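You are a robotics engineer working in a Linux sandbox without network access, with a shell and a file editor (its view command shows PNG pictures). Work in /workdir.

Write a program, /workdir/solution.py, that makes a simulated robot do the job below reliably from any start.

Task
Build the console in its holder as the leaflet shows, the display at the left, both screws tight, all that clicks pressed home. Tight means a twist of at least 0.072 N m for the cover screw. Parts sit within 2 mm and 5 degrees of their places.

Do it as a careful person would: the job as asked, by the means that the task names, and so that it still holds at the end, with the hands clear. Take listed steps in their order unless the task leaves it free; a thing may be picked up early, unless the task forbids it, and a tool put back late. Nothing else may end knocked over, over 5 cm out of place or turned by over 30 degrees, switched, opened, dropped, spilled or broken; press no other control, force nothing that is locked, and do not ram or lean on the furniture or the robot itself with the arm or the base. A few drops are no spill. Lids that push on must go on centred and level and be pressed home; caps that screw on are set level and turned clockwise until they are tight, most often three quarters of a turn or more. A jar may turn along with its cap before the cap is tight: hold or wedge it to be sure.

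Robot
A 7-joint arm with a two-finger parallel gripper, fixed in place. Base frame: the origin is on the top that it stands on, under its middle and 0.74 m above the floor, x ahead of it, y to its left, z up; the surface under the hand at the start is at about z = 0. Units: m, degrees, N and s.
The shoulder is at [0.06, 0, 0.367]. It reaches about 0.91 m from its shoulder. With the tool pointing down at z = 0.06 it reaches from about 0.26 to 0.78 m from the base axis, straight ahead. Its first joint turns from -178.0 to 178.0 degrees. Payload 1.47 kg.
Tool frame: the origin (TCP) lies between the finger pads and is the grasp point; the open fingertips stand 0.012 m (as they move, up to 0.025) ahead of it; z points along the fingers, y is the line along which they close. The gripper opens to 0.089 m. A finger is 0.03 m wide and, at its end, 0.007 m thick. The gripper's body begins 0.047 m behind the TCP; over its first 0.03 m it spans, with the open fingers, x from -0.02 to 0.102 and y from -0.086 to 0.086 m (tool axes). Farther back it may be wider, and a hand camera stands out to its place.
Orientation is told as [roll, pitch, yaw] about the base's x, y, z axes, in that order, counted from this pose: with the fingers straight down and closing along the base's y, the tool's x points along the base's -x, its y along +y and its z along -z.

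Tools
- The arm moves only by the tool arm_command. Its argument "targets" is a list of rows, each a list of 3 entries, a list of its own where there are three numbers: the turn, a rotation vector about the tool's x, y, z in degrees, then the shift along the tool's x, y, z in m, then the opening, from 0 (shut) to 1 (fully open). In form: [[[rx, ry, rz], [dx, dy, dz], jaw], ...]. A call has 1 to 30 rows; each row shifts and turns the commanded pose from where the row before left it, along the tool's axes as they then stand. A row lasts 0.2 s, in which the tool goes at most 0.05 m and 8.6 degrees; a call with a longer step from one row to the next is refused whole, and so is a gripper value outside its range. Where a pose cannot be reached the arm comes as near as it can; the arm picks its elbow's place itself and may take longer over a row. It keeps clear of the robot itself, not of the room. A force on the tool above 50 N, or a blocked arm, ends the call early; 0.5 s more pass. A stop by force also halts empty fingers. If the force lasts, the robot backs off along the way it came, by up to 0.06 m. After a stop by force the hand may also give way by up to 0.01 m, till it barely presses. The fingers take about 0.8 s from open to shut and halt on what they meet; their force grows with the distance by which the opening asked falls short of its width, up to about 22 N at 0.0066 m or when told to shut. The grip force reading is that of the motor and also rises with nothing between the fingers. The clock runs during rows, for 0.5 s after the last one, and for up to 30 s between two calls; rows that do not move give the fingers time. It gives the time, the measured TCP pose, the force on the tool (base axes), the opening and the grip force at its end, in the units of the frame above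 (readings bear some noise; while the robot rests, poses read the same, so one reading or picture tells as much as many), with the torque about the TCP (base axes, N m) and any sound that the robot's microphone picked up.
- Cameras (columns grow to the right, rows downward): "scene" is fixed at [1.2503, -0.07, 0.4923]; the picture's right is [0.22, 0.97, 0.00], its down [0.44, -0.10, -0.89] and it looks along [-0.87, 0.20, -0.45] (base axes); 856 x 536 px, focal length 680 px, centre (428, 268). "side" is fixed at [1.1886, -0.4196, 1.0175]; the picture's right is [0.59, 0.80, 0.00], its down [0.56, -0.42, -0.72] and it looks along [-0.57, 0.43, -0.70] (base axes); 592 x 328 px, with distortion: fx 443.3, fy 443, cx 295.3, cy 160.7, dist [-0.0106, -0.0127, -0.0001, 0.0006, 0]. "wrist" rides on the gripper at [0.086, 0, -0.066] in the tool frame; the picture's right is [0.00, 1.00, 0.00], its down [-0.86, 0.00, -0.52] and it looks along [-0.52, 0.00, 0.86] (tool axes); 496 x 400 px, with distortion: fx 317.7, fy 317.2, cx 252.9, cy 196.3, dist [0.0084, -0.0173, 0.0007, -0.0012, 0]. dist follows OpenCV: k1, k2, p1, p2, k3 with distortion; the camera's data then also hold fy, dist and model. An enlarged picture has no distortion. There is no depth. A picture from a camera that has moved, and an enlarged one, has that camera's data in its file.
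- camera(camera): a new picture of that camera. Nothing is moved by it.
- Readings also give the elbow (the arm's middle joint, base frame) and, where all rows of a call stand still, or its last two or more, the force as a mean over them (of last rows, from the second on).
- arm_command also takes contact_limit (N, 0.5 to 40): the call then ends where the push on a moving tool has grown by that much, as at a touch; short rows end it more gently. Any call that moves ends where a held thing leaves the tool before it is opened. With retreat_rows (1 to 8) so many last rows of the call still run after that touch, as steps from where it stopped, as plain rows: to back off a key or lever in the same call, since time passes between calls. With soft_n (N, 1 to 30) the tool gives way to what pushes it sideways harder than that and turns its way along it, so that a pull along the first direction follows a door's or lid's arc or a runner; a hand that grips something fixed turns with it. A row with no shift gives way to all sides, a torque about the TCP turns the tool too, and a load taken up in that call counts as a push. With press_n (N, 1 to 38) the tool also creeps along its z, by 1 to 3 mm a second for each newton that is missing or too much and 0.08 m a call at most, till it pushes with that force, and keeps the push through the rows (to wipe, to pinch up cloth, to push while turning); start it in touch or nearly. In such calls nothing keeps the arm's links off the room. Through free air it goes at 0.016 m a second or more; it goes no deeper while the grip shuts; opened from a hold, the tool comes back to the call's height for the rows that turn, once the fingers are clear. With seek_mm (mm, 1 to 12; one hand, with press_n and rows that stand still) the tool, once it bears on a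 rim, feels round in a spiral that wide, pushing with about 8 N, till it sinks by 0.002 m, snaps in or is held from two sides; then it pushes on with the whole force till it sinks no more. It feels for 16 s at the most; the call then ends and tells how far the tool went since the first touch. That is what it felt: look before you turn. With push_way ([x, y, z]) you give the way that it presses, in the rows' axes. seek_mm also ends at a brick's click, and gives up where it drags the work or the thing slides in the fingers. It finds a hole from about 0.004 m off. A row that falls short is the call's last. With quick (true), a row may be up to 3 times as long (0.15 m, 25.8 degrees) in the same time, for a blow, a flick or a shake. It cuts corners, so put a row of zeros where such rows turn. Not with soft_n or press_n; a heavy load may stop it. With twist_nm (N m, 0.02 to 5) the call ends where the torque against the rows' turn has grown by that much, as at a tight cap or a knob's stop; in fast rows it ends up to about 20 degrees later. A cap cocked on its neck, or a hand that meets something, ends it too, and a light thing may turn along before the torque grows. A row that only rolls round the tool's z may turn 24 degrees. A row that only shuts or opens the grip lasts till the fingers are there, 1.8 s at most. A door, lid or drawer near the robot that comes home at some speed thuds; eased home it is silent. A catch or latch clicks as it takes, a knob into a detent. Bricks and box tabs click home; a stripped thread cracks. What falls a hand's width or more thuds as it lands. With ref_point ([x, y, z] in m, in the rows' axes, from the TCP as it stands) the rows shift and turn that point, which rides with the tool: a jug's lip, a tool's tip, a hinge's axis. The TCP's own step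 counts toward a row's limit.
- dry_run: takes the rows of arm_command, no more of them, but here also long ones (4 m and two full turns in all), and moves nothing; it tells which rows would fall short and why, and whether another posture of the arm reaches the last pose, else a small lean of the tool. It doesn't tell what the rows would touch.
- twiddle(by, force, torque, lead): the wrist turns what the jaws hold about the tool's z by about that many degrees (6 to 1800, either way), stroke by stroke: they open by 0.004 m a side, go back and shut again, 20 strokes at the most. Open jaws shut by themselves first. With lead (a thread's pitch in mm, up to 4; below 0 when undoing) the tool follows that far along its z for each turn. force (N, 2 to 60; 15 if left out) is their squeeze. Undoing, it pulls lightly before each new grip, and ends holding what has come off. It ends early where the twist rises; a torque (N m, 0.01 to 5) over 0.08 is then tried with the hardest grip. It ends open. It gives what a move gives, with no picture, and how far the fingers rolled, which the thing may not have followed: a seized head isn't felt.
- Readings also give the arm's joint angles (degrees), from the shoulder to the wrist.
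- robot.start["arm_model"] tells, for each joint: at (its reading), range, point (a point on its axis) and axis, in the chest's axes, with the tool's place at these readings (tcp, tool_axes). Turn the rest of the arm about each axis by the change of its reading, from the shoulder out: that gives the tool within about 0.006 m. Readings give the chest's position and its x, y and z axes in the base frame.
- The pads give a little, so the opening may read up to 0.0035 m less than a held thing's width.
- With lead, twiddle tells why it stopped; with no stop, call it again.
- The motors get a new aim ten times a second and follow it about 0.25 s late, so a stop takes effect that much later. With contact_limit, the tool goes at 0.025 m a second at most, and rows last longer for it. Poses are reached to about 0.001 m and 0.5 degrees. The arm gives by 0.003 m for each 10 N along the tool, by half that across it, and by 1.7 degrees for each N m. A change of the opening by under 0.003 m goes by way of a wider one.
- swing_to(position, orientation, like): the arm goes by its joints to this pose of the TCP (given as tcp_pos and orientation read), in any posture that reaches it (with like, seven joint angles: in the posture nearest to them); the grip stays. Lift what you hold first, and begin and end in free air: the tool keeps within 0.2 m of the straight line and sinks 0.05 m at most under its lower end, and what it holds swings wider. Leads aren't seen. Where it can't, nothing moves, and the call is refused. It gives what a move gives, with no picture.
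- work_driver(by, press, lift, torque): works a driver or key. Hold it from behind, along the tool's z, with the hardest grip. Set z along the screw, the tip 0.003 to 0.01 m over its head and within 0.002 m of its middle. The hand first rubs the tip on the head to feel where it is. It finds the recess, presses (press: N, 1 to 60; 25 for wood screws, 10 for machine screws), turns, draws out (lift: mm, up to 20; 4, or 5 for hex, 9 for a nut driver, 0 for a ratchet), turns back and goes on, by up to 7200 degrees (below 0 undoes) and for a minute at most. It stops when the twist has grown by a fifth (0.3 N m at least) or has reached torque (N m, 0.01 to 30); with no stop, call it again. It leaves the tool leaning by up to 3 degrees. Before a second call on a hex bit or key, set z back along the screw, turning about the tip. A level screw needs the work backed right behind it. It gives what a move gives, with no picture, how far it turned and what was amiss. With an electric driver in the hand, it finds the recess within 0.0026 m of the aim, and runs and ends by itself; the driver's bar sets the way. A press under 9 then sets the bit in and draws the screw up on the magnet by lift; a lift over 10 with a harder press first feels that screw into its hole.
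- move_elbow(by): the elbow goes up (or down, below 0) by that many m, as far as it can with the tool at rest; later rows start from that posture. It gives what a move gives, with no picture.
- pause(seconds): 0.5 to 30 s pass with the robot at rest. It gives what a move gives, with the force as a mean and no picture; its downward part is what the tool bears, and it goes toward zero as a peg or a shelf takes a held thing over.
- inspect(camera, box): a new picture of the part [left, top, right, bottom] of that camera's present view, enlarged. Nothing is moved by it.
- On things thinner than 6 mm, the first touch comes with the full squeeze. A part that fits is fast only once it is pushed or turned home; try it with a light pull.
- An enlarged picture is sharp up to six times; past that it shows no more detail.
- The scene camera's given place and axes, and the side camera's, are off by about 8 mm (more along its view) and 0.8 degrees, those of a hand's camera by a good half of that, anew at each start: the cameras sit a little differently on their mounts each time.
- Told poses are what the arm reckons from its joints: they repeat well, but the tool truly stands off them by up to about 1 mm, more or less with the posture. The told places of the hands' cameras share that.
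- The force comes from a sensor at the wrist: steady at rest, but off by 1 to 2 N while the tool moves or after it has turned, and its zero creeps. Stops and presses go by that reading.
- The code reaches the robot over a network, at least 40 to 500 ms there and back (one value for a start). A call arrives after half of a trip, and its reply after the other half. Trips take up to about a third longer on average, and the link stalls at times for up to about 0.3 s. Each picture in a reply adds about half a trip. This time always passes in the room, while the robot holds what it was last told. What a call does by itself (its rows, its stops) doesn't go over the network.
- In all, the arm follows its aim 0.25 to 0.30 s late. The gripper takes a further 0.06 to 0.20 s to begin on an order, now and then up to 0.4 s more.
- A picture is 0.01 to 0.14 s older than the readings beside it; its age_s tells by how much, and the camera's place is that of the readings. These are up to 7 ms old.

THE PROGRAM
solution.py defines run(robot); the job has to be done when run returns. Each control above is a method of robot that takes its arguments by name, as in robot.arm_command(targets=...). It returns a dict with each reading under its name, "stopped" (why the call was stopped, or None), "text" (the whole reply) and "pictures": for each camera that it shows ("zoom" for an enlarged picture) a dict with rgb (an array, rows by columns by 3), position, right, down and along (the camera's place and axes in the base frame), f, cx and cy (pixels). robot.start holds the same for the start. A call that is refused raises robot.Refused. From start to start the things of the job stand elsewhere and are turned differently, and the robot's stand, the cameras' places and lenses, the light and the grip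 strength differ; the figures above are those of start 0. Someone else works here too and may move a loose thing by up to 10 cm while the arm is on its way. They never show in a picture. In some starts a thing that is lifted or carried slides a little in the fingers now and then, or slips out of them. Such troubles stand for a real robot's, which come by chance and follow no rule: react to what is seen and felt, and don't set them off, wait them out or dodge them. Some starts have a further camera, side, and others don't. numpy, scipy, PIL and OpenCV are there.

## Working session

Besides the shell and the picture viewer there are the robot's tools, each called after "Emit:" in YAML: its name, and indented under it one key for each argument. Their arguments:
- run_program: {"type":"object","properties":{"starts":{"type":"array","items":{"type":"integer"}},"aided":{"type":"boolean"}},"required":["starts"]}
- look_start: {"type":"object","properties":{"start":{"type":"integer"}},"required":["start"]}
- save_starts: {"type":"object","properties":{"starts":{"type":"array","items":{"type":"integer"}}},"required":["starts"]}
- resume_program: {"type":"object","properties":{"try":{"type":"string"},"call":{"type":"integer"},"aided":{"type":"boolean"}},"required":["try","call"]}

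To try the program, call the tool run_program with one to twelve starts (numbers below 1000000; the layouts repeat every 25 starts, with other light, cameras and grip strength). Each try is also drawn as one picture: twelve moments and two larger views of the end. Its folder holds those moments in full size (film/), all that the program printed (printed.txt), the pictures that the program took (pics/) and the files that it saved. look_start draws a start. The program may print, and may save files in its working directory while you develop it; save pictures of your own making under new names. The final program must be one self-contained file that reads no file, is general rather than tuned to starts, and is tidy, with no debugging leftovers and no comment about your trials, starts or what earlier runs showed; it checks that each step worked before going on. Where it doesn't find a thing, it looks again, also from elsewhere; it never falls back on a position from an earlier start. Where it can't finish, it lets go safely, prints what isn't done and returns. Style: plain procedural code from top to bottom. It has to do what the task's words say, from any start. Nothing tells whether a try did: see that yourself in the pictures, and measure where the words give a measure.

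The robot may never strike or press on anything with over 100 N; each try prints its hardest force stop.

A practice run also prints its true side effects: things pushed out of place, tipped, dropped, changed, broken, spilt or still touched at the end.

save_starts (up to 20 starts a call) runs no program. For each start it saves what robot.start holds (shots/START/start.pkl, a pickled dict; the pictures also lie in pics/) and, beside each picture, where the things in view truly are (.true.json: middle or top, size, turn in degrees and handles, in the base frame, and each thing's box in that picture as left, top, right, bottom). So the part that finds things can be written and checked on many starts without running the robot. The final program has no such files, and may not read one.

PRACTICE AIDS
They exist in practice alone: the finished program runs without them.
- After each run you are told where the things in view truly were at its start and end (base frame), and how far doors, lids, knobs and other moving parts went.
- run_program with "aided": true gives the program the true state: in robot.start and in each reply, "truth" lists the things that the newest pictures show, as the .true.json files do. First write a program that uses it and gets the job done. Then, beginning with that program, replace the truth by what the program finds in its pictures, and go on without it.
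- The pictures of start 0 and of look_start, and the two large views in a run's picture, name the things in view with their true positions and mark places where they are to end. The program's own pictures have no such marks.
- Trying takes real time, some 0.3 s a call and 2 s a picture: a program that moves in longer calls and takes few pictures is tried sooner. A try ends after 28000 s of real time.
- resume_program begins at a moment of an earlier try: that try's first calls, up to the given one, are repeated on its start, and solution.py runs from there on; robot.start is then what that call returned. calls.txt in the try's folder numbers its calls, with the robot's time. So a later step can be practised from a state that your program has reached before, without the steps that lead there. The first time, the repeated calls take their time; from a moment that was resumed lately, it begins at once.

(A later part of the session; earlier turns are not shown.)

```bash
cd /workdir; cat src/a_head.py src/b_shape.py src/c_parts.py src/d_fit.py
```

```text
"""Builds the console in its holder, step by step as the leaflet shows.

Lengths are in millimetres and angles in degrees. A pose is a 4 x 4 matrix. A part's own
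frame has its origin in the middle of its foot, with x along the console, toward its right.
"""
from itertools import islice

import cv2
import numpy as np
from scipy.sparse.csgraph import shortest_path
from scipy.spatial.transform import Rotation


# ---------------------------------------------------------------- poses

def shift(x=0.0, y=0.0, z=0.0):
    pose = np.eye(4)
    pose[:3, 3] = x, y, z
    return pose


def turn(x=0.0, y=0.0, z=0.0):
    pose = np.eye(4)
    pose[:3, :3] = cv2.Rodrigues(np.radians([float(x), float(y), float(z)]))[0]
    return pose


def upright(x, y, z=0.0, yaw=0.0):
    return shift(x, y, z) @ turn(z=yaw)


def inverse(pose):
    back = np.eye(4)
    back[:3, :3] = pose[:3, :3].T
    back[:3, 3] = -pose[:3, :3].T @ pose[:3, 3]
    return back


def apply(pose, points):
    return np.asarray(points, float) @ pose[:3, :3].T + pose[:3, 3]


def from_six(six):
    return shift(*six[:3]) @ turn(*six[3:])


def to_six(pose):
    return np.r_[pose[:3, 3], Rotation.from_matrix(pose[:3, :3]).as_rotvec(degrees=True)]


def yaw_of(pose):
    return np.degrees(np.arctan2(pose[1, 0], pose[0, 0]))


def tilt_of(pose):
    return np.degrees(np.arccos(np.clip(pose[2, 2], -1, 1)))


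def wrap(angle, period=360.0):
    return (angle + period / 2) % period - period / 2


def length(vector):
    return np.linalg.norm(vector, axis=-1)


# ---------------------------------------------------------------- shapes
# A shape is a list of items: edges that show in a picture ("edge"), round posts whose
# flanks show ("post"), and convex solids that hide what is behind them ("solid").

def line(a, b, gap=1.5):
    a, b = np.array(a, float), np.array(b, float)
    count = max(2, int(round(length(b - a) / gap)))
    points = a + np.outer((np.arange(count) + 0.5) / count, b - a)
    return [("edge", points, np.tile((b - a) / length(b - a), (count, 1)))]


def rectangle(x, y, z, long, wide, gap=1.5):
    corners = [(x + i * long / 2, y + j * wide / 2, z) for i, j in ((-1, -1), (1, -1), (1, 1), (-1, 1))]
    return sum((line(corners[i - 1], corners[i], gap) for i in range(4)), [])


def circle(x, y, z, radius, count=32):
    angle = (np.arange(count) + 0.5) * 2 * np.pi / count
    cos, sin = np.cos(angle), np.sin(angle)
    return [("edge", np.c_[x + radius * cos, y + radius * sin, z + 0 * cos], np.c_[-sin, cos, 0 * cos])]


def solid_box(x, y, low, high, long, wide):
    limits = [x + long / 2, y + wide / 2, high, long / 2 - x, wide / 2 - y, -low]
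    return [("solid", np.r_[np.eye(3), -np.eye(3)], np.array(limits, float))]


def solid_round(x, y, low, high, radius):
    angle = np.arange(20) * np.pi / 10
    normals = np.r_[np.c_[np.cos(angle), np.sin(angle), 0 * angle], [[0, 0, 1], [0, 0, -1]]]
    return [("solid", normals, np.r_[normals[:20] @ [x, y, 0] + 0.987 * radius, high, -low])]


def block(x, y, low, high, long, wide, gap=1.5):
    items = rectangle(x, y, low, long, wide, gap) + rectangle(x, y, high, long, wide, gap)
    for i, j in ((-1, -1), (1, -1), (1, 1), (-1, 1)):
        items += line((x + i * long / 2, y + j * wide / 2, low), (x + i * long / 2, y + j * wide / 2, high), gap)
    return items + solid_box(x, y, low, high, long, wide)


def post(x, y, low, high, radius, count=8):
    heights = low + (high - low) * (np.arange(count) + 0.5) / count
    rings = np.array([(x, y, z, radius) for z in heights], float)
    return [("post", rings, np.array([0.0, 0.0, 1.0]))] + solid_round(x, y, low, high, radius)


def placed(shape, pose):
    """The same shape, taken to a pose."""
    items = []
    for kind, first, second in shape:
        if kind == "solid":
            items.append((kind, first @ pose[:3, :3].T, second + first @ pose[:3, :3].T @ pose[:3, 3]))
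        else:
            items.append((kind, np.c_[apply(pose, first[:, :3]), first[:, 3:]], second @ pose[:3, :3].T))
    return items

# ---------------------------------------------------------------- the parts and the hand

def frame_walls(low, high, long, wide, thick):
    items = []
    for side in (-1, 1):
        items += solid_box(side * (long - thick) / 2, 0, low, high, thick, wide)
        items += solid_box(0, side * (wide - thick) / 2, low, high, long, thick)
    return items


def holder_shape():
    items = rectangle(0, 0, 0, 270.9, 52.9) + rectangle(0, 0, 3.7, 270.9, 52.9) + rectangle(0, 0, 5.8, 274.9, 56.9)
    items += rectangle(0, 0, 0, 280.9, 62.9) + rectangle(0, 0, 5.8, 280.9, 62.9)
    return items + frame_walls(0, 3.7, 280.9, 62.9, 5) + frame_walls(0, 5.8, 280.9, 62.9, 3)


def shell_shape():
    items = rectangle(0, 0, 0, 270, 52) + rectangle(0, 0, 11.7, 270, 52) + rectangle(0, 0, 13.2, 264, 46)
    items += solid_box(0, 0, 0, 3, 270, 52) + frame_walls(0, 11.7, 270, 52, 3) + frame_walls(0, 13.2, 267, 49, 1.5)
    for x in (-124, 124):
        items += block(x, 0, 3, 25.5, 12, 24, 1) + circle(x, 0, 25.5, 3.1, 20)
    for x in (-108, -28, -11, 82):
        items += rectangle(x, 0, 6, 7.8, 38, 1) + post(x, 13, 6, 11, 2) + circle(x, 13, 13, 1.1, 12)
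    return items + circle(102, 0, 8, 8.6, 48) + circle(102, 0, 8, 7.35, 48)


def board_shape(long, *holes):
    items = rectangle(0, 0, 1.6, long, 40) + rectangle(0, 0, 0, long, 40) + solid_box(0, 0, 0, 1.6, long, 40)
    return items + sum((circle(x, 13, 1.6, 2.55, 20) for x in holes), [])


def key_board_shape():
    items = board_shape(104, -47, 46) + block(32, 0, 1.6, 13, 13.9, 13.9) + post(32, 0, 13, 31.7, 3, 12)
    for x in (-36, -15, 6):
        items += block(x, 0, 1.6, 7.9, 11.8, 11.8) + post(x, 0, 7.9, 12.5, 2.55, 5) + circle(x, 0, 7.9, 2.55, 16)
    return items + circle(32, 0, 33.2, 1.8, 12)


def cover_shape():
    items = block(0, 0, 0, 20, 276.6, 58.6) + rectangle(-68, 0, 20, 66, 27.8) + circle(68, 0, 20, 4.5, 24)
    for x in (0, 21, 42):
        items += circle(x, 0, 20, 7.85)
    items += circle(-124, 0, 20, 3.1, 24) + circle(124, 0, 20, 3.1, 24) + solid_round(101, 0, 20, 25, 11.95)
    return items + circle(101, 0, 20, 11.95, 48) + circle(101, 0, 25, 11.95, 48) + circle(101, 0, 25, 10.25, 48)


def turned_shape(radius, shoulder, *rings):
    """A round part: a cylinder up to its shoulder, and further rings as (radius, height)."""
    items = post(0, 0, 0, shoulder, radius, 12) + circle(0, 0, 0, radius, 40) + circle(0, 0, shoulder, radius, 40)
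    return items + sum((circle(0, 0, z, r, int(8 + 3 * r)) + solid_round(0, 0, 0, z, r) for r, z in rings), [])


def screw_shape():
    items = post(0, 0, 0.5, 13.3, 2.5, 12) + circle(0, 0, 0.5, 2.5, 20) + post(0, 0, 13.3, 16.5, 4.5, 3)
    return items + sum((circle(0, 0, z, r) for r, z in ((4.5, 13.3), (4.5, 16.5), (3.64, 17.5), (2.86, 17.5))), [])


def window_shape():
    return block(0, 0, 3.2, 9.9, 71.4, 33.6) + rectangle(0, 0, 0, 64.4, 26.6)


def leaflet_shape():
    """The leaflet's edges and ruling; its frame lies in the middle of its foot."""
    items = rectangle(0, 151, 0, 420, 302, 6)
    for y in (9, 94, 179, 264):
        items += line((-200, y, 0), (200, y, 0), 14)
    for x, low in ((-100, 9), (0, 94), (100, 94)):
        items += line((x, low, 0), (x, 264, 0), 14)
    return placed(items, shift(z=2) @ turn(x=60))


def driver_shape():
    """The screwdriver, standing on its tip."""
    items = post(0, 0, 5, 16, 3, 10) + post(0, 0, 16, 103.3, 3, 24) + circle(0, 0, 16, 3, 16)
    for low, high, radius in ((109, 114, 13.2), (120, 127, 12.3), (148, 164, 15.9), (164, 196, 16.1)):
        items += post(0, 0, low, high, radius, (high - low) * 2 // 3)
    items += solid_round(0, 0, 104, 205, 11) + circle(0, 0, 103.3, 3, 12)
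    return items + circle(0, 0, 127.9, 12.3, 48) + circle(0, 0, 189.5, 16.1, 48)


def tip_reach(opening):
    """How far the fingertips stand ahead of the TCP; the fingers swing on arcs."""
    return np.sqrt(55 ** 2 - (opening / 2 - 9) ** 2) - 29.2


def finger_solids(opening):
    tip, items = tip_reach(opening), []
    for side in (-1, 1):
        items += solid_box(0, side * (opening / 2 + 3.5), tip - 45, tip, 33, 7.6)
        items += solid_box(0, side * (opening / 2 + 10), tip - 45, tip - 10, 19, 7)
        items += solid_box(0, side * (opening / 2 + 26), -60, tip - 37, 46, 48)
    return items


def open_fingers_shape():
    items = []
    for side in (-1, 1):
        items += line((16, side * 51.19, 8), (16, side * 51.19, 0), 0.7)
        items += line((15.3, side * 47.2, 11.75), (15.3, side * 50.4, 11.75), 0.3)
        items += line((11, side * 44.45, 12.5), (-11, side * 44.45, 12.5), 1)
        items += line((-14.93, side * 44.45, 7), (-14.93, side * 44.45, -15), 1)
        items += line((9, side * 57.39, -1), (9, side * 57.39, -18), 1)
    return items


STAND = (solid_box(-16, 43, 68, 100, 308, 346) + solid_round(0, 0, 0, 68, 113) + solid_round(60, 0, 100, 112, 64)
         + solid_round(60, 0, 100, 300, 50) + solid_round(60, 0, 280, 460, 95) + solid_round(-110, 160, 100, 1200, 45))
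HOLDER = holder_shape()
HOLDER_FLOOR = 8.0
HOLDER_BULK = solid_box(0, 0, -HOLDER_FLOOR, 2, 308, 83) + solid_box(0, 0, 0, 6, 281, 63)
LEAFLET = leaflet_shape()
LEAFLET_BULK = placed(solid_box(0, 151, -40, 2, 420, 306), turn(x=60)) + solid_box(0, 97, 0, 6, 420, 194) + solid_box(
    0, 165, 0, 200, 420, 60)
WALL = [("solid", np.array([[0.0, -1.0, 0.0]]), np.array([-195.0]))]
FLUTED_KNOB = turned_shape(11.7, 14.8, (11.2, 15.6))
DRIVER_TIP = shift(101, 0, 3.4) @ turn(y=-85.8)


def part(shape, size, colour, period, seat, *grips):
    """size: the box round it. period: the turn after which it is the same again (0: it is round).

    seat: its place in the shell. A grip: its place along x, the turn of the hand (None: any), its width,
    and the height of the fingertips. The first grip is the one to fit it with; the others serve to move it.
    """
    return dict(shape=shape, size=size, colour=colour, period=period, seat=seat, grips=grips)


def button(colour, x):
    shape = turned_shape(7, 17.6, (6.2, 19.8), (4, 20.7))
    return part(shape, (14, 14, 21), colour, 0, (x, 0, 15), (0, None, 14, 8))


PARTS = {
    "cover": part(cover_shape(), (277, 59, 25), "grey", 360, (0, 0, 9), *[(x, 0, 58.6, 6) for x in (0, -35, 35, -70, 70)]),
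    "shell": part(shell_shape(), (270, 52, 26), "grey", 360, (0, 0, 0), (0, 0, 52, 7),
                  *[(x, 0, 52, 2) for x in (0, -35, 35, -70, 70)]),
    "driver": part(placed(driver_shape(), DRIVER_TIP), (214, 33, 32), "handle", 360, None,
                   (-52, 0, 32, 8), (22, 0, 6, 2), (40, 0, 6, 2)),
    "screw block": part(block(0, 0, 0, 14, 60, 24), (60, 24, 14), "blue", 180, None),
    "display board": part(board_shape(90, -40, 40) + block(0, 0, 1.6, 16.6, 59.8, 23.8), (90, 40, 17), "green", 360,
                          (-68, 0, 6), (0, 0, 24, 8), (0, 90, 60, 6)),
    "key board": part(key_board_shape(), (104, 40, 33), "green", 360, (36, 0, 6), (-4.5, 0, 12, 3), (32, None, 6, 17)),
    "safety tag": part(turned_shape(9, 7.4) + block(0, 0, 7.4, 23, 18.2, 5.8), (19, 19, 23), "red", 180,
                       (101, 0, 29.5), (0, 0, 6, 10), (0, 90, 18, 10), (0, None, 18, 1.5)),
    "red button": button("red", 42),
    "yellow button": button("yellow", 21),
    "green button": button("green", 0),
    "knob": part(FLUTED_KNOB, (24, 24, 16), "grey", 0, (68, 0, 29.5), (0, None, 23.5, 6)),
    "beeper": part(turned_shape(6.5, 15.1, (1.2, 15.8)), (13, 13, 16), "dark", 0, (102, 0, 3), (0, None, 13, 9)),
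    "left screw": part(screw_shape(), (9, 9, 18), "busy", 0, (-124, 0, 19.8), (0, None, 9, 13)),
    "right screw": part(screw_shape(), (9, 9, 18), "busy", 0, (124, 0, 19.8), (0, None, 9, 13)),
    "window": part(window_shape(), (72, 34, 10), "hazy", 180, (-68, 0, 25.5), (0, 0, 34, 4.2), (0, 90, 71.5, 3)),
}



# ---------------------------------------------------------------- fitting shapes to pictures

def make_view(picture):
    """A picture without distortion, with its camera's pose as it was told."""
    rgb, f, fy = picture["rgb"], picture["f"], picture.get("fy", picture["f"])
    centre = np.array([picture["cx"], picture["cy"]]) - 0.5
    if np.any(picture.get("dist", 0)):
        lens = np.array([[f, 0, centre[0]], [0, fy, centre[1]], [0, 0, 1]])
        maps = cv2.initUndistortRectifyMap(lens, np.array(picture["dist"], float), None, lens,
                                           rgb.shape[1::-1], cv2.CV_32FC1)
        rgb = cv2.remap(rgb, *maps, cv2.INTER_CUBIC, borderMode=cv2.BORDER_REPLICATE)
    pose = shift(*1000 * np.array(picture["position"]))
    pose[:3, :3] = Rotation.from_matrix(np.c_[picture["right"], picture["down"], picture["along"]]).as_matrix()
    return {"rgb": rgb, "light": rgb.astype(np.float32), "f": np.array([f, fy]),
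            "centre": centre, "told": pose, "pose": pose, "hiders": []}


def pixels(view, points):
    local = (np.asarray(points, float) - view["pose"][:3, 3]) @ view["pose"][:3, :3]
    return view["centre"] + view["f"] * local[..., :2] / np.maximum(local[..., 2:], 1.0)


def on_level(view, uv, height):
    """Where the rays through these pixels meet a level plane."""
    flat = (np.asarray(uv, float) - view["centre"]) / view["f"]
    rays = np.concatenate([flat, np.ones_like(flat[..., :1])], -1) @ view["pose"][:3, :3].T
    eye = view["pose"][:3, 3]
    return eye + rays * (height - eye[2]) / np.minimum(rays[..., 2:], -1e-3)


def inside(view, uv, margin=2):
    rows, columns = view["rgb"].shape[:2]
    return np.all((uv > margin) & (uv < np.array([columns, rows]) - 1 - margin), -1)


def sample(image, uv):
    uv = np.asarray(uv, np.float32)
    grid = uv.reshape(len(uv), -1, 2)
    values = cv2.remap(image, grid[..., 0], grid[..., 1], cv2.INTER_LINEAR, borderMode=cv2.BORDER_REPLICATE)
    return values.reshape(uv.shape[:-1] + image.shape[2:])


def hidden(points, eye, things):
    """Which points lie behind a solid of these (shape, pose) pairs, seen from the eye."""
    covered = np.zeros(len(points), bool)
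    for shape, pose in things:
        back = inverse(pose)
        local = apply(back, points)
        rays = apply(back, eye) - local
        for kind, normals, limits in shape:
            if kind == "solid":
                rate = normals @ rays.T + 1e-9
                cut = (limits[:, None] - 0.12 - normals @ local.T) / rate
                covered |= np.where(rate < 0, cut, 0).max(0, initial=0) < np.where(rate > 0, cut, 1).min(0, initial=1)
    return covered


def outline(shape, pose, view, others=()):
    """Points on the edges that the view can show, and the edges' directions, in the shape's frame."""
    eye = apply(inverse(pose), view["pose"][:3, 3])
    points, ways = [], []
    for kind, first, second in shape:
        if kind == "edge":
            points.append(first)
            ways.append(second)
        elif kind == "post":
            across = np.cross(second, eye - first[0, :3])
            cos = first[:, 3:] / max(length(across), 1e-6)
            for side in (-1, 1) if cos.max() < 0.66 else ():
                points.append(first[:, :3] + cos * (cos * np.cross(across, second) + side * np.sqrt(1 - cos ** 2) * across))
                ways.append(np.tile(second, (len(first), 1)))
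    points, ways = np.concatenate(points), np.concatenate(ways)
    keep = inside(view, pixels(view, apply(pose, points)), 4)
    keep &= np.abs(np.sum(ways * (eye - points), 1)) < 0.985 * length(eye - points)
    points, ways = points[keep], ways[keep]
    keep = ~hidden(apply(pose, points), view["pose"][:3, 3], [(shape, pose), *view["hiders"], *others])
    return points[keep], ways[keep]


def drawn(view, pose, points, ways):
    """The pixels of edge points, and the edges' normals in the picture."""
    uv = pixels(view, apply(pose, points))
    along = pixels(view, apply(pose, points + 0.1 * ways)) - uv
    return uv, along[:, ::-1] * [1, -1] / (length(along)[:, None] + 1e-12)


def nearest_edges(view, uv, normals, reach):
    """How far along each normal the likeliest edge lies (pixels), and how clear it is (0 to 1)."""
    steps = np.arange(-np.ceil(reach) - 2, np.ceil(reach) + 2.1, 0.5)
    sideways = (normals[:, ::-1] * [1, -1])[:, None, None] * np.array([-2.0, -1.0, 0.0, 1.0, 2.0])[:, None]
    profile = sample(view["light"], uv[:, None, None] + normals[:, None, None] * steps[:, None, None] + sideways).mean(2)
    slope = length(profile[:, 4:] + profile[:, 3:-1] - profile[:, 1:-3] - profile[:, :-4]) / 3
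    before, middle, after, steps = slope[:, :-2], slope[:, 1:-1], slope[:, 2:], steps[3:-3]
    contrast = middle / (profile[:, 3:-3].mean(2) + 40)
    clear = contrast ** 2 / (contrast ** 2 + 0.025 ** 2)
    merit = (middle >= before) * (middle > after) * clear * contrast ** 0.3 * np.exp(-(steps / reach) ** 2)
    best = np.arange(len(uv)), merit.argmax(1)
    bend = np.minimum(before[best] - 2 * middle[best] + after[best], -1e-9)
    found = merit[best] > 0
    return (steps[best[1]] + 0.25 * (before[best] - after[best]) / bend) * found, clear[best] * found


def gap_rates(view, pose, points, normals, frame):
    """How far the points move along their normals as the shape shifts along, and turns about, the frame's axes."""
    local = apply(inverse(frame) @ pose, points)
    uv = pixels(view, apply(frame, local))
    moved = [pixels(view, apply(frame @ from_six(0.01 * unit), local)) for unit in np.eye(6)]
    return np.sum((moved - uv) * normals, -1).T / 0.01


def scale_at(view, point):
    """Pixels to the millimetre at a point."""
    return view["f"][0] / max(1.0, (point - view["pose"][:3, 3]) @ view["pose"][:3, 2])


def edge_gaps(view, pose, points, ways, reach, slack=0.14):
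    """For edge points: their normals in the picture, the gaps to the nearest edges, weights, and which are met."""
    uv, normals = drawn(view, pose, points, ways)
    scale = scale_at(view, apply(pose, points.mean(0)))
    width = max(1.6, 1.15 * slack * scale, reach * scale)
    gaps, clear = nearest_edges(view, uv, normals, width)
    weights = clear * np.maximum(0, 1 - (gaps / (1.1 * width)) ** 2) ** 2 / (0.8 + 0.06 * scale) ** 2
    return normals, gaps, weights, (np.abs(gaps) < max(0.9, slack * scale)) * np.minimum(1, 1.6 * clear)


def refine(shape, pose, views, spread, frame=None, reach=0.8, others=(), expected=None):
    """Draws a shape onto the nearest edges of the views.

    spread tells how far it may be from the expected pose along and about the frame's axes.
    Returns the pose and the share of its outline that lies on edges.
    """
    frame = pose if frame is None else frame
    stiffness = 1 / np.maximum(np.array(spread, float), 1e-4) ** 2
    expected = pose if expected is None else expected
    share, seen, slack = 0.0, [], 0.35 if shape is FLUTED_KNOB else 0.14
    for index, narrowing in enumerate((1, 1, 0.7, 0.5, 0.35, 0.25, 0.2, 0.2)):
        if index in (0, 3):
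            seen = [(view, *outline(shape, pose, view, others)) for view in views]
            seen = [entry for entry in seen if len(entry[1]) >= 8]
            if not seen:
                return pose, 0.0
        matrix = np.diag(stiffness)
        pull = -stiffness * to_six(inverse(frame) @ pose @ inverse(expected) @ frame)
        hits = []
        for view, points, ways in seen:
            normals, gaps, weights, met = edge_gaps(view, pose, points, ways, reach * narrowing, slack)
            rates = gap_rates(view, pose, points, normals, frame)
            matrix += rates.T @ (rates * weights[:, None])
            pull += rates.T @ (gaps * weights)
            hits.append(met)
        pose = frame @ from_six(np.linalg.solve(matrix, pull)) @ inverse(frame) @ pose
        share = np.concatenate(hits).mean()
    return from_six(to_six(pose)), share


def edge_maps(view, shrink):
    """How clear an edge is (0 to 255) at each pixel of the shrunk picture, for each of twelve directions."""
    if ("maps", shrink) not in view:
        tone = np.log(view["light"] + 40)
        tone = cv2.resize(tone, None, fx=1 / shrink, fy=1 / shrink, interpolation=cv2.INTER_AREA)
        tone = cv2.GaussianBlur(tone, (0, 0), 0.6)
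        tone -= 0.8 * cv2.GaussianBlur(tone, (0, 0), 3.0)
        du, dv = cv2.Sobel(tone, -1, 1, 0, scale=0.125), cv2.Sobel(tone, -1, 0, 1, scale=0.125)
        uu, uv, vv = (du * du).sum(2), (du * dv).sum(2), (dv * dv).sum(2)
        floor = 0.02 ** 2 + 0.5 * cv2.GaussianBlur(uu + vv, (0, 0), 2.0)
        maps = []
        for angle in np.arange(12) * np.pi / 12:
            cos, sin = float(np.cos(angle)), float(np.sin(angle))
            power = uu * cos * cos + 2 * uv * cos * sin + vv * sin * sin
            clear = cv2.GaussianBlur(power / (power + floor) * (power / (uu + vv + 1e-9)) ** 4, (0, 0), 0.7)
            maps.append(np.pad(255 * clear + 0.5, 1).astype(np.uint8))
        view["maps", shrink] = np.array(maps)
    return view["maps", shrink]


def search(shape, poses, view, spans, frame=None, others=(), grain=0.5):
    """Tries each pose at every shift within the spans along the frame's axes; gives the best and its merit."""
    axes = np.eye(4) if frame is None else frame
    best, outlined = (poses[0], 0.0), None
    for pose in poses:
        if outlined is None or np.abs(pose - outlined)[:3, :3].max() > 0.15:
            outlined, (points, ways) = pose, outline(shape, pose, view, others)
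            thinned = np.linspace(0, len(points) - 1, min(len(points), 200)).astype(int)
            points, ways = points[thinned], ways[thinned]
        if len(points) < 8:
            continue
        scale = scale_at(view, apply(pose, points.mean(0)))
        shrink = int(np.clip(round(grain * scale), 1, 12))
        maps, step = edge_maps(view, shrink), shrink / scale
        grid = np.meshgrid(*[np.arange(-int(span / step), int(span / step) + 1) * step for span in spans])
        shifts = np.stack(grid, -1).reshape(-1, 3)
        normals = drawn(view, pose, points, ways)[1]
        index = np.round(np.arctan2(normals[:, 1:], normals[:, :1]) * 12 / np.pi).astype(np.int32) % 12
        local = apply(inverse(view["pose"]) @ pose, points).T.astype(np.float32)[:, :, None]
        moves = (view["pose"][:3, :3].T @ axes[:3, :3] @ shifts.T).astype(np.float32)
        nearness = 1 / (local[2] + moves[2])
        for axis, limit in ((1, maps.shape[1]), (0, maps.shape[2])):
            place = (local[axis] + moves[axis]) * nearness * float(view["f"][axis] / shrink)
            place += float((view["centre"][axis] + 0.5) / shrink + 1)
            index = index * limit + place.clip(0, limit - 1).astype(np.int32)
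        merit = maps.take(index).sum(0, np.uint16) / 255 / (len(points) + 10)
        if merit.max() > best[1]:
            best = shift(*axes[:3, :3] @ shifts[merit.argmax()]) @ pose, float(merit.max())
    return best
```

```bash
cd /workdir; cat src/e_arm.py src/f_route.py
```

```text
# ---------------------------------------------------------------- the arm and its camera
# "rig" is a dict with all that the program knows: the robot, its commanded pose ("aim"), its
# measured pose ("tool"), the camera's mount, and where the things lie.

DOWN = turn(y=180)
WIDE_OPEN = 88.9
SHOULDER = np.array([60.0, 0.0, 367.0])
JOINT_STIFFNESS = 1000 * np.array([1500, 1500, 1000, 1000, 1000, 800, 800])
JOINT_ROOM = np.array([25, 8, 25, 5, 25, 10, 25])
WRIST_GIVE = 0.3


def note(rig, reply):
    tool = shift(*1000 * np.array(reply["tcp_pos"]))
    tool[:3, :3] = Rotation.from_euler("xyz", reply["orientation"], degrees=True).as_matrix()
    rig.update(reply=reply, tool=tool @ DOWN, width=1000 * reply["width"])
    return reply


def between(start, goals, step=45.0, angle=8.0):
    """The poses, a row apart, on straight lines through the goals."""
    poses = []
    for goal in goals:
        way = to_six(inverse(start) @ goal)
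        count = int(max(length(way[:3]) / step, length(way[3:]) / angle)) + 1
        poses += [start @ from_six(way * (index + 1) / count) for index in range(count)]
        start = goal
    return poses


def rows_through(start, poses, opening):
    ways = [to_six(inverse(first) @ second) for first, second in zip([start] + poses, poses)]
    return [[way[3:].tolist(), (way[:3] / 1000).tolist(), float(np.clip(opening / WIDE_OPEN, 0, 1))] for way in ways]


def move(rig, goals, step=45.0, settle=2, **options):
    """Moves through the goals; gives the reason if the robot stopped on the way."""
    poses = between(rig["aim"], goals, step) + [goals[-1]] * settle
    for first in range(0, len(poses), 30):
        batch = poses[first:first + 30]
        reply = note(rig, rig["robot"].arm_command(targets=rows_through(rig["aim"], batch, rig["opening"]), **options))
        rig["aim"] = rig["tool"] if reply["stopped"] else batch[-1]
        if reply["stopped"]:
            return reply["stopped"]
    return None


def set_fingers(rig, opening):
    rig["opening"] = opening
    move(rig, [rig["aim"]], settle=1)


def swing(rig, goal, like=None):
    """Goes to a pose by the joints, which also ties the commanded pose to it anew."""
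    orientation = Rotation.from_matrix((goal @ DOWN)[:3, :3]).as_euler("xyz", degrees=True)
    like = rig["reply"]["joint angles"] if like is None else like
    reply = note(rig, rig["robot"].swing_to(position=(goal[:3, 3] / 1000).tolist(), orientation=orientation.tolist(),
                                            like=[float(angle) for angle in like]))
    rig["aim"] = rig["tool"] if reply["stopped"] else goal
    return reply["stopped"]


def arm_at(rig, angles):
    """A point on each joint's axis, the axes, and the tool's pose, at these joint angles."""
    model, link, points, axes = rig["model"], shift(z=SHOULDER[2]), [], []
    for point, axis, angle in zip(1000 * np.array(model["point"]), np.array(model["axis"]), angles - np.array(model["at"])):
        points.append(apply(link, point))
        axes.append(link[:3, :3] @ axis)
        step = turn(*axis * angle)
        step[:3, 3] = point - step[:3, :3] @ point
        link = link @ step
    tool = shift(*1000 * np.array(model["tcp"]))
    tool[:3, :3] = np.transpose(model["tool_axes"])
    return np.array(points), np.array(axes), link @ tool


def posture(rig, goal, seed):
    """Joint angles near the seed that put the tool at the goal with the elbow up, or None."""
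    angles, (low, high) = np.array(seed, float), np.transpose(rig["model"]["range"])
    for index in range(22):
        points, axes, tool = arm_at(rig, angles)
        error = np.r_[(goal - tool)[:3, 3] / 300, cv2.Rodrigues(goal[:3, :3] @ tool[:3, :3].T)[0][:, 0]]
        rates = np.c_[np.cross(axes, tool[:3, 3] - points) / 300, axes].T
        wish = (np.clip(angles, low + JOINT_ROOM, high - JOINT_ROOM) - angles - angles * [0, 0, 0.6, 0, 0.1, 0, 0]) * (index < 16)
        change = wish + rates.T @ np.linalg.solve(rates @ rates.T + 1e-4 * np.eye(6), np.degrees(error) - rates @ wish)
        angles += change * min(1, 30 / np.abs(change).max(initial=1e-9))
    return angles if length(error) < 0.003 and np.all((angles > low + 4) & (angles < high - 4)) else None


def postures(rig, goal):
    """The different postures that put the tool at the goal, the easiest first."""
    wrist = apply(goal, (0, 0, -247)) - SHOULDER
    bearing, found = np.degrees(np.arctan2(wrist[1], wrist[0])), []
    for forearm, bend in ((0, 30), (70, 40), (-70, 40), (0, -30), (140, -60), (-140, -60)):
        seed = np.array([bearing, length(wrist[:2]) / 10 - 10, 0, 190 - length(wrist[:2]) / 7, forearm, bend, 0])
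        seed[6] = yaw_of(inverse(arm_at(rig, seed)[2]) @ goal)
        angles = posture(rig, goal, seed)
        if angles is not None and strain(angles) < 2.2 + tilt_of(goal @ DOWN) / 14 and all(np.abs(angles - other).max() > 20 for other in found):
            found.append(angles)
        if found and strain(found[-1]) < 0.8:
            break
    return sorted(found, key=strain)


def strain(angles):
    return (angles[2] / 60) ** 2 + (angles[4] / 120) ** 2 + (min(0, angles[5]) / 40) ** 2 + (angles[6] / 150) ** 4


def give(rig):
    """How far the arm yields to each newton that pushes the tool upward: a shift and a turn, in base axes."""
    points, axes, tool = arm_at(rig, rig["reply"]["joint angles"])
    levers = np.cross(axes, tool[:3, 3] - points)
    return levers[:, 2] / JOINT_STIFFNESS @ np.c_[levers, np.degrees(axes)] + [0, 0, WRIST_GIVE, 0, 0, 0]


def bearing_down(rig, pose, load):
    """The pose to ask for so that the yielding arm stands at this one while it pushes down with the load."""
    lead = -give(rig) * (load - np.array([2, 2, 0, 2, 2, 2]))
    return shift(*pose[:3, 3]) @ from_six(lead) @ shift(*-pose[:3, 3]) @ pose


def force(rig):
    return np.array(rig["reply"].get("mean force") or rig["reply"]["force"])


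def heard(rig, sound):
    return any(line.startswith("heard") and sound in line for line in rig["reply"]["text"].splitlines())


def touch(rig, goal, limit=3.0, step=3.0):
    """Goes on to the goal slowly, and stops where the tool meets something."""
    way = (goal - rig["aim"])[:3, 3] / length((goal - rig["aim"])[:3, 3])
    move(rig, [goal], step=step, settle=0, contact_limit=limit)
    rig["aim"] = shift(*way * (way @ (rig["aim"] - goal)[:3, 3])) @ goal


def push(rig, goal, wanted):
    """Goes down toward the goal till the tool meets something, and pushes on till it bears the wanted force.

    The arm yields outward as well as upward, so each step leans against that. The load is taken off
    again at the end. Gives the height that was reached, and whether something snapped in.
    """
    tare, spot, snapped, asked = force(rig), goal.copy(), False, 0.0
    for _ in range(24):
        if asked == 0:
            touch(rig, shift(z=goal[2, 3] - spot[2, 3]) @ spot)
        load, spot[2, 3] = force(rig) - tare, rig["tool"][2, 3]
        snapped = snapped or heard(rig, "snap")
        if load[2] > wanted - 1 or spot[2, 3] < goal[2, 3] + 0.6 or length(spot[:2, 3] - goal[:2, 3]) > 2.5:
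            break
        spot[:2, 3] += 0.25 * load[:2]
        asked = min(asked, load[2] + 2) + min(4, wanted - load[2])
        if move(rig, [bearing_down(rig, spot, asked)], settle=1):
            break
        snapped = snapped or heard(rig, "snap")
        asked *= force(rig)[2] - tare[2] > 0.8
    spot[2, 3] = rig["tool"][2, 3]
    move(rig, [spot], step=4.0, settle=1)
    return spot[2, 3], snapped


def corners(size, pose, margin=0.0):
    long, wide, high = np.array(size) / [2, 2, 1] + margin
    return apply(pose, [(x, y, z) for x in (-long, long) for y in (-wide, wide) for z in (-margin, high)])


def look(rig, points=None):
    """A view from the hand camera, enlarged round the points if some are given."""
    camera = dict(rig["wrist"], pose=rig["tool"] @ rig["mount"])
    if points is None:
        picture = rig["robot"].camera(camera="wrist")["pictures"]["wrist"]
    else:
        limit = np.array(camera["rgb"].shape[1::-1])
        uv = np.clip(pixels(camera, points), 0, limit)
        half = limit * np.clip(((uv.max(0) - uv.min(0)) / limit).max(), 1 / 5, 1) / 2
        middle = np.clip((uv.max(0) + uv.min(0)) / 2, half, limit - half)
        box = [int(round(value)) for value in (*(middle - half), *(middle + half))]
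        picture = rig["robot"].inspect(camera="wrist", box=box)["pictures"]["zoom"]
    return dict(make_view(picture), pose=camera["pose"], tool=rig["tool"],
                hiders=[(finger_solids(rig["width"]), rig["tool"]), (STAND[:1], np.eye(4))])


def calibrate_mount(rig):
    """Finds how the hand camera sits on the hand, from the outline of the open fingers."""
    shape, tool = open_fingers_shape(), rig["tool"]
    views = [dict(look(rig, corners((44, 22, 28), tool @ shift(0, y, -10))), hiders=[]) for y in (-51, 51)]
    camera, best = views[0]["pose"], (tool, 0.0)
    for view in views:
        for depth in range(-27, 28, 3):
            pose = search(shape, [shift(*camera[:3, 2] * depth) @ tool], view, (16, 16, 0), camera)[0]
            for reach in (1.5, 0.8):
                pose, share = refine(shape, pose, views, (9, 9, 9, 0.7, 0.7, 0.7), camera, reach, expected=tool)
            best = max(best, (pose, share), key=lambda fit: fit[1])
    if best[1] > 0.75:
        rig["mount"] = inverse(best[0]) @ camera
        rig["finger sights"] = [(view, shape, best[0]) for view in views]


def polish_mount(rig, sights, holder):
    """Fits the camera's mount and the holder's pose together, to sights of the holder and of the fingers.

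    A sight is a view, a shape, and the pose at which that view alone shows the shape. Gives the holder's pose.
    """
    marks = []
    for view, shape, pose in sights:
        points, ways = outline(shape, pose, view)
        normals, gaps, weights, _ = edge_gaps(view, pose, points, ways, 0.2)
        marks.append((view, shape is HOLDER, points, pixels(view, apply(pose, points)) + gaps[:, None] * normals, normals, weights))
    for _ in range(4):
        matrix, pull = np.diag([1.0] * 9 + [1e8, 1e8, 1.0]), np.zeros(12)
        for view, of_holder, points, uv, normals, weights in marks:
            view, pose = dict(view, pose=view["tool"] @ rig["mount"]), holder if of_holder else view["tool"]
            rates = np.c_[-gap_rates(view, pose, points, normals, view["pose"]),
                          gap_rates(view, pose, points, normals, holder) * of_holder]
            matrix += rates.T @ (rates * weights[:, None])
            pull += rates.T @ (np.sum((uv - pixels(view, apply(pose, points))) * normals, 1) * weights)
        change = np.linalg.solve(matrix, pull)
        rig["mount"], holder = rig["mount"] @ from_six(change[:6]), holder @ from_six(change[6:])
    return holder


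# ---------------------------------------------------------------- getting about

TABLE = [("solid", np.array([[0.0, 0.0, 1.0]]), np.zeros(1))]
CRUISING_HEIGHT = 70.0
STAND_OFF = 45.0
LEAST_LIFT = 9.0
JOINT_STEP = np.array([2, 2, 3, 3, 5, 5, 8])


def box_points(low, high, gap):
    """Points all over the faces of a box."""
    axes = [np.linspace(a, b, int(abs(b - a) / gap) + 2) for a, b in zip(low, high)]
    points = np.stack(np.meshgrid(*axes), -1).reshape(-1, 3)
    return points[np.any((points == low) | (points == high), 1)]


HAND_BODY = np.concatenate([box_points(*box) for box in (
    ((-22, -55, -90), (36, 55, -45), 12), ((76, -15, -106), (115, 15, -64), 10), ((-57, -20, -125), (-30, 20, -82), 11),
    ((-40, -53, -180), (75, 53, -110), 27), ((-45, -45, -300), (45, 45, -210), 31))])


def hand_points(opening):
    tip, half = tip_reach(opening), opening / 2
    finger = np.concatenate([box_points((-13, half, tip - 1), (13, half + 7, tip), 5),
                             box_points((-16, half, tip - 40), (16, half + 7, tip - 3), 8),
                             box_points((-9, half + 12, tip - 30), (9, half + 13, tip - 10), 10),
                             box_points((-16, half + 13, -50), (20, half + 46, tip - 48), 13)])
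    return np.concatenate([finger, finger * [1, -1, 1], HAND_BODY])


def part_points(name):
    long, wide, high = PARTS[name]["size"]
    return box_points((-long / 2, -wide / 2, 0), (long / 2, wide / 2, high), 12)


def moving_points(rig):
    """Points on the hand and on the part that it holds, in the tool's frame."""
    hand = hand_points(rig["width"])
    return np.r_[hand, apply(rig["held"], part_points(rig["holding"]))] if rig["holding"] else hand


def bulk(name):
    long, wide, high = PARTS[name]["size"]
    if name == "cover":
        return [item for item in PARTS[name]["shape"] if item[0] == "solid"]
    return solid_round(0, 0, 0, high, long / 2) if long == wide else solid_box(0, 0, 0, high, long, wide)


def obstacles(rig, *skipped):
    parts = [(bulk(name), pose) for name, pose in rig["poses"].items() if name not in skipped]
    return [(TABLE, np.eye(4)), (STAND, np.eye(4))] + list(rig["fixtures"].values()) + parts


def gaps_to(things, points, poses):
    """The least gap to each of the things, as the points are taken to each of the poses."""
    points, least = np.concatenate([apply(pose, points) for pose in poses]).astype(np.float32).T, []
    for shape, pose in things:
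        solids = [(normals.astype(np.float32), limits.astype(np.float32)) for _, normals, limits in placed(shape, pose)]
        least.append(min((normals @ points - limits[:, None]).max(0).min() for normals, limits in solids))
    return np.array(least)


def in_reach(pose, slack=0.0):
    """Whether the arm can put its wrist where this pose needs it, neither folded up nor stretched out."""
    shoulder = apply(inverse(pose), SHOULDER)
    return 150 + slack < np.hypot(length(shoulder[:2]) - 76, shoulder[2] + 247) < 642 - slack


def arm_is_clear(rig, angles):
    joints = arm_at(rig, angles)[0]
    links = np.concatenate([np.linspace(joints[a], joints[b], 8) for a, b in ((2, 3), (3, 4), (4, 6))])
    return gaps_to([(TABLE, np.eye(4)), *rig["fixtures"].values()], links, [np.eye(4)]).min() > 60


def clear_postures(rig, goal):
    return [angles for angles in postures(rig, goal) if arm_is_clear(rig, angles)] if in_reach(goal) else []


def way_up(pose, points, things, height=CRUISING_HEIGHT):
    """Poses from this one up to the cruising height, if need be drawing away from what overhangs it."""
    rise = shift(z=max(0.0, height - apply(pose, points)[:, 2].min()))
    outward = pose[:2, 3] - SHOULDER[:2]
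    outward = outward / length(outward) * (1 if length(outward) < 450 else -1)
    margins = np.minimum(5.0, gaps_to(things, points, [pose]) - 1)
    for distance in (0, 40, 80, 130, 180):
        away = shift(*distance * outward)
        for first in (40, LEAST_LIFT) if distance else (0,):
            lift = shift(z=min(first, rise[2, 3]))
            way = [pose] + [lift @ pose, lift @ away @ pose] * (first > 0) + [rise @ away @ pose]
            poses = between(pose, way[1:], 12.0)
            if all(map(in_reach, poses)) and gaps_to(things, points, way[-1:]).min() > 14:
                if np.all(gaps_to(things, points, poses) > margins):
                    return way
    return None


def follow(rig, angles, way):
    """The postures by which the arm goes along a way, from this one at its start; empty if it cannot."""
    trail = [angles]
    for pose in between(way[0], way[1:]):
        trail.append(posture(rig, pose, trail[-1]))
        if trail[-1] is None:
            return []
    return trail


def swing_is_clear(rig, first, last, points, things):
    steps = np.linspace(first, last, int(np.abs((last - first) / JOINT_STEP).max()) + 2)
    return gaps_to(things, points, [arm_at(rig, angles)[2] for angles in steps[1:]]).min() > 12


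def swings_to(rig, last, points, things):
    """Postures by way of which the arm gets to the last one clear of all things, or None."""
    stops = [np.array(rig["reply"]["joint angles"], float), last]
    if swing_is_clear(rig, *stops, points, things):
        return [last]
    for angles in stops[:2]:
        pose = arm_at(rig, angles)[2]
        arm = pose[:2, 3] - SHOULDER[:2]
        for lift, inward in ((50, 0), (60, 0.5), (120, 0), (120, 1), (220, 1), (300, 1)):
            stops.append(posture(rig, shift(*inward * arm * (430 / length(arm) - 1), lift) @ pose, angles))
    stops = np.array([angles * [ahead, 1, 1, 1, 1, 1, 1] for ahead in (1, 0) for angles in stops if angles is not None])
    costs = 10 + length((stops - stops[:, None]) / JOINT_STEP)
    while True:
        before, route = shortest_path(costs, indices=0, return_predecessors=True)[1], [1]
        while route[0] > 0:
            route.insert(0, before[route[0]])
        if route[0] < 0:
            return None
        blocked = [(a, b) for a, b in zip(route, route[1:]) if not swing_is_clear(rig, stops[a], stops[b], points, things)]
        if not blocked:
            return list(stops[route[1:]])
        costs[tuple(np.transpose(blocked))] = np.inf


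def rise(rig, height=CRUISING_HEIGHT):
    """Takes the hand up till it and what it holds are that high."""
    points, things, lifted = moving_points(rig), obstacles(rig, rig["holding"]), shift(z=LEAST_LIFT) @ rig["aim"]
    backing = [rig["aim"], lifted, lifted @ shift(z=-STAND_OFF)]
    way = way_up(rig["aim"], points, things, height) or backing + (way_up(backing[-1], points, things, height) or [])
    if length((way[-1] - way[0])[:3, 3]) > 8:
        move(rig, way[1:], step=30.0, settle=0)


def cross_to(rig, goal, stops):
    """Swings the arm through these postures, the last of which is the goal's; tells whether it got there."""
    for angles in stops:
        first = np.array(rig["reply"]["joint angles"])
        stages = np.linspace(first, angles, int(np.abs(angles - first)[:6].max() / 70) + 2)
        for start, end in zip(stages, stages[1:]):
            pose = goal if np.allclose(end, stops[-1]) else arm_at(rig, end)[2]
            try:
                stopped = swing(rig, pose, end)
            except rig["robot"].Refused:
                stopped = move(rig, [arm_at(rig, part)[2] for part in np.linspace(start, end, 13)[1:-1]] + [pose], settle=1)
            if stopped or np.abs(end - rig["reply"]["joint angles"]).max() > 30:
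                return False
    return True


def travel(rig, goal, onward=None):
    """Takes the hand and what it holds to a pose: up, across by the joints, and down. Tells whether it got there.

    The arm arrives in a posture from which it can go on to the onward pose.
    """
    points, things = moving_points(rig), obstacles(rig, rig["holding"])
    onward = goal if onward is None else onward
    finals = clear_postures(rig, onward)
    finals.sort(key=lambda angles: strain(angles) + length(angles - rig["reply"]["joint angles"]) / (60 if rig["holding"] else 400))
    for height in (CRUISING_HEIGHT, 150.0, 230.0):
        way = way_up(goal, points, things, height)
        for final in finals if way else ():
            rise(rig, height)
            trail = follow(rig, final, [onward] + way)
            stops = trail and swings_to(rig, trail[-1], points, things)
            if stops and cross_to(rig, way[-1], stops):
                return not move(rig, way[-2::-1], step=30.0, settle=1) and length((rig["tool"] - goal)[:3, 3]) < 4
            if rig["holding"] and not still_held(rig):
                return False
    return False
```

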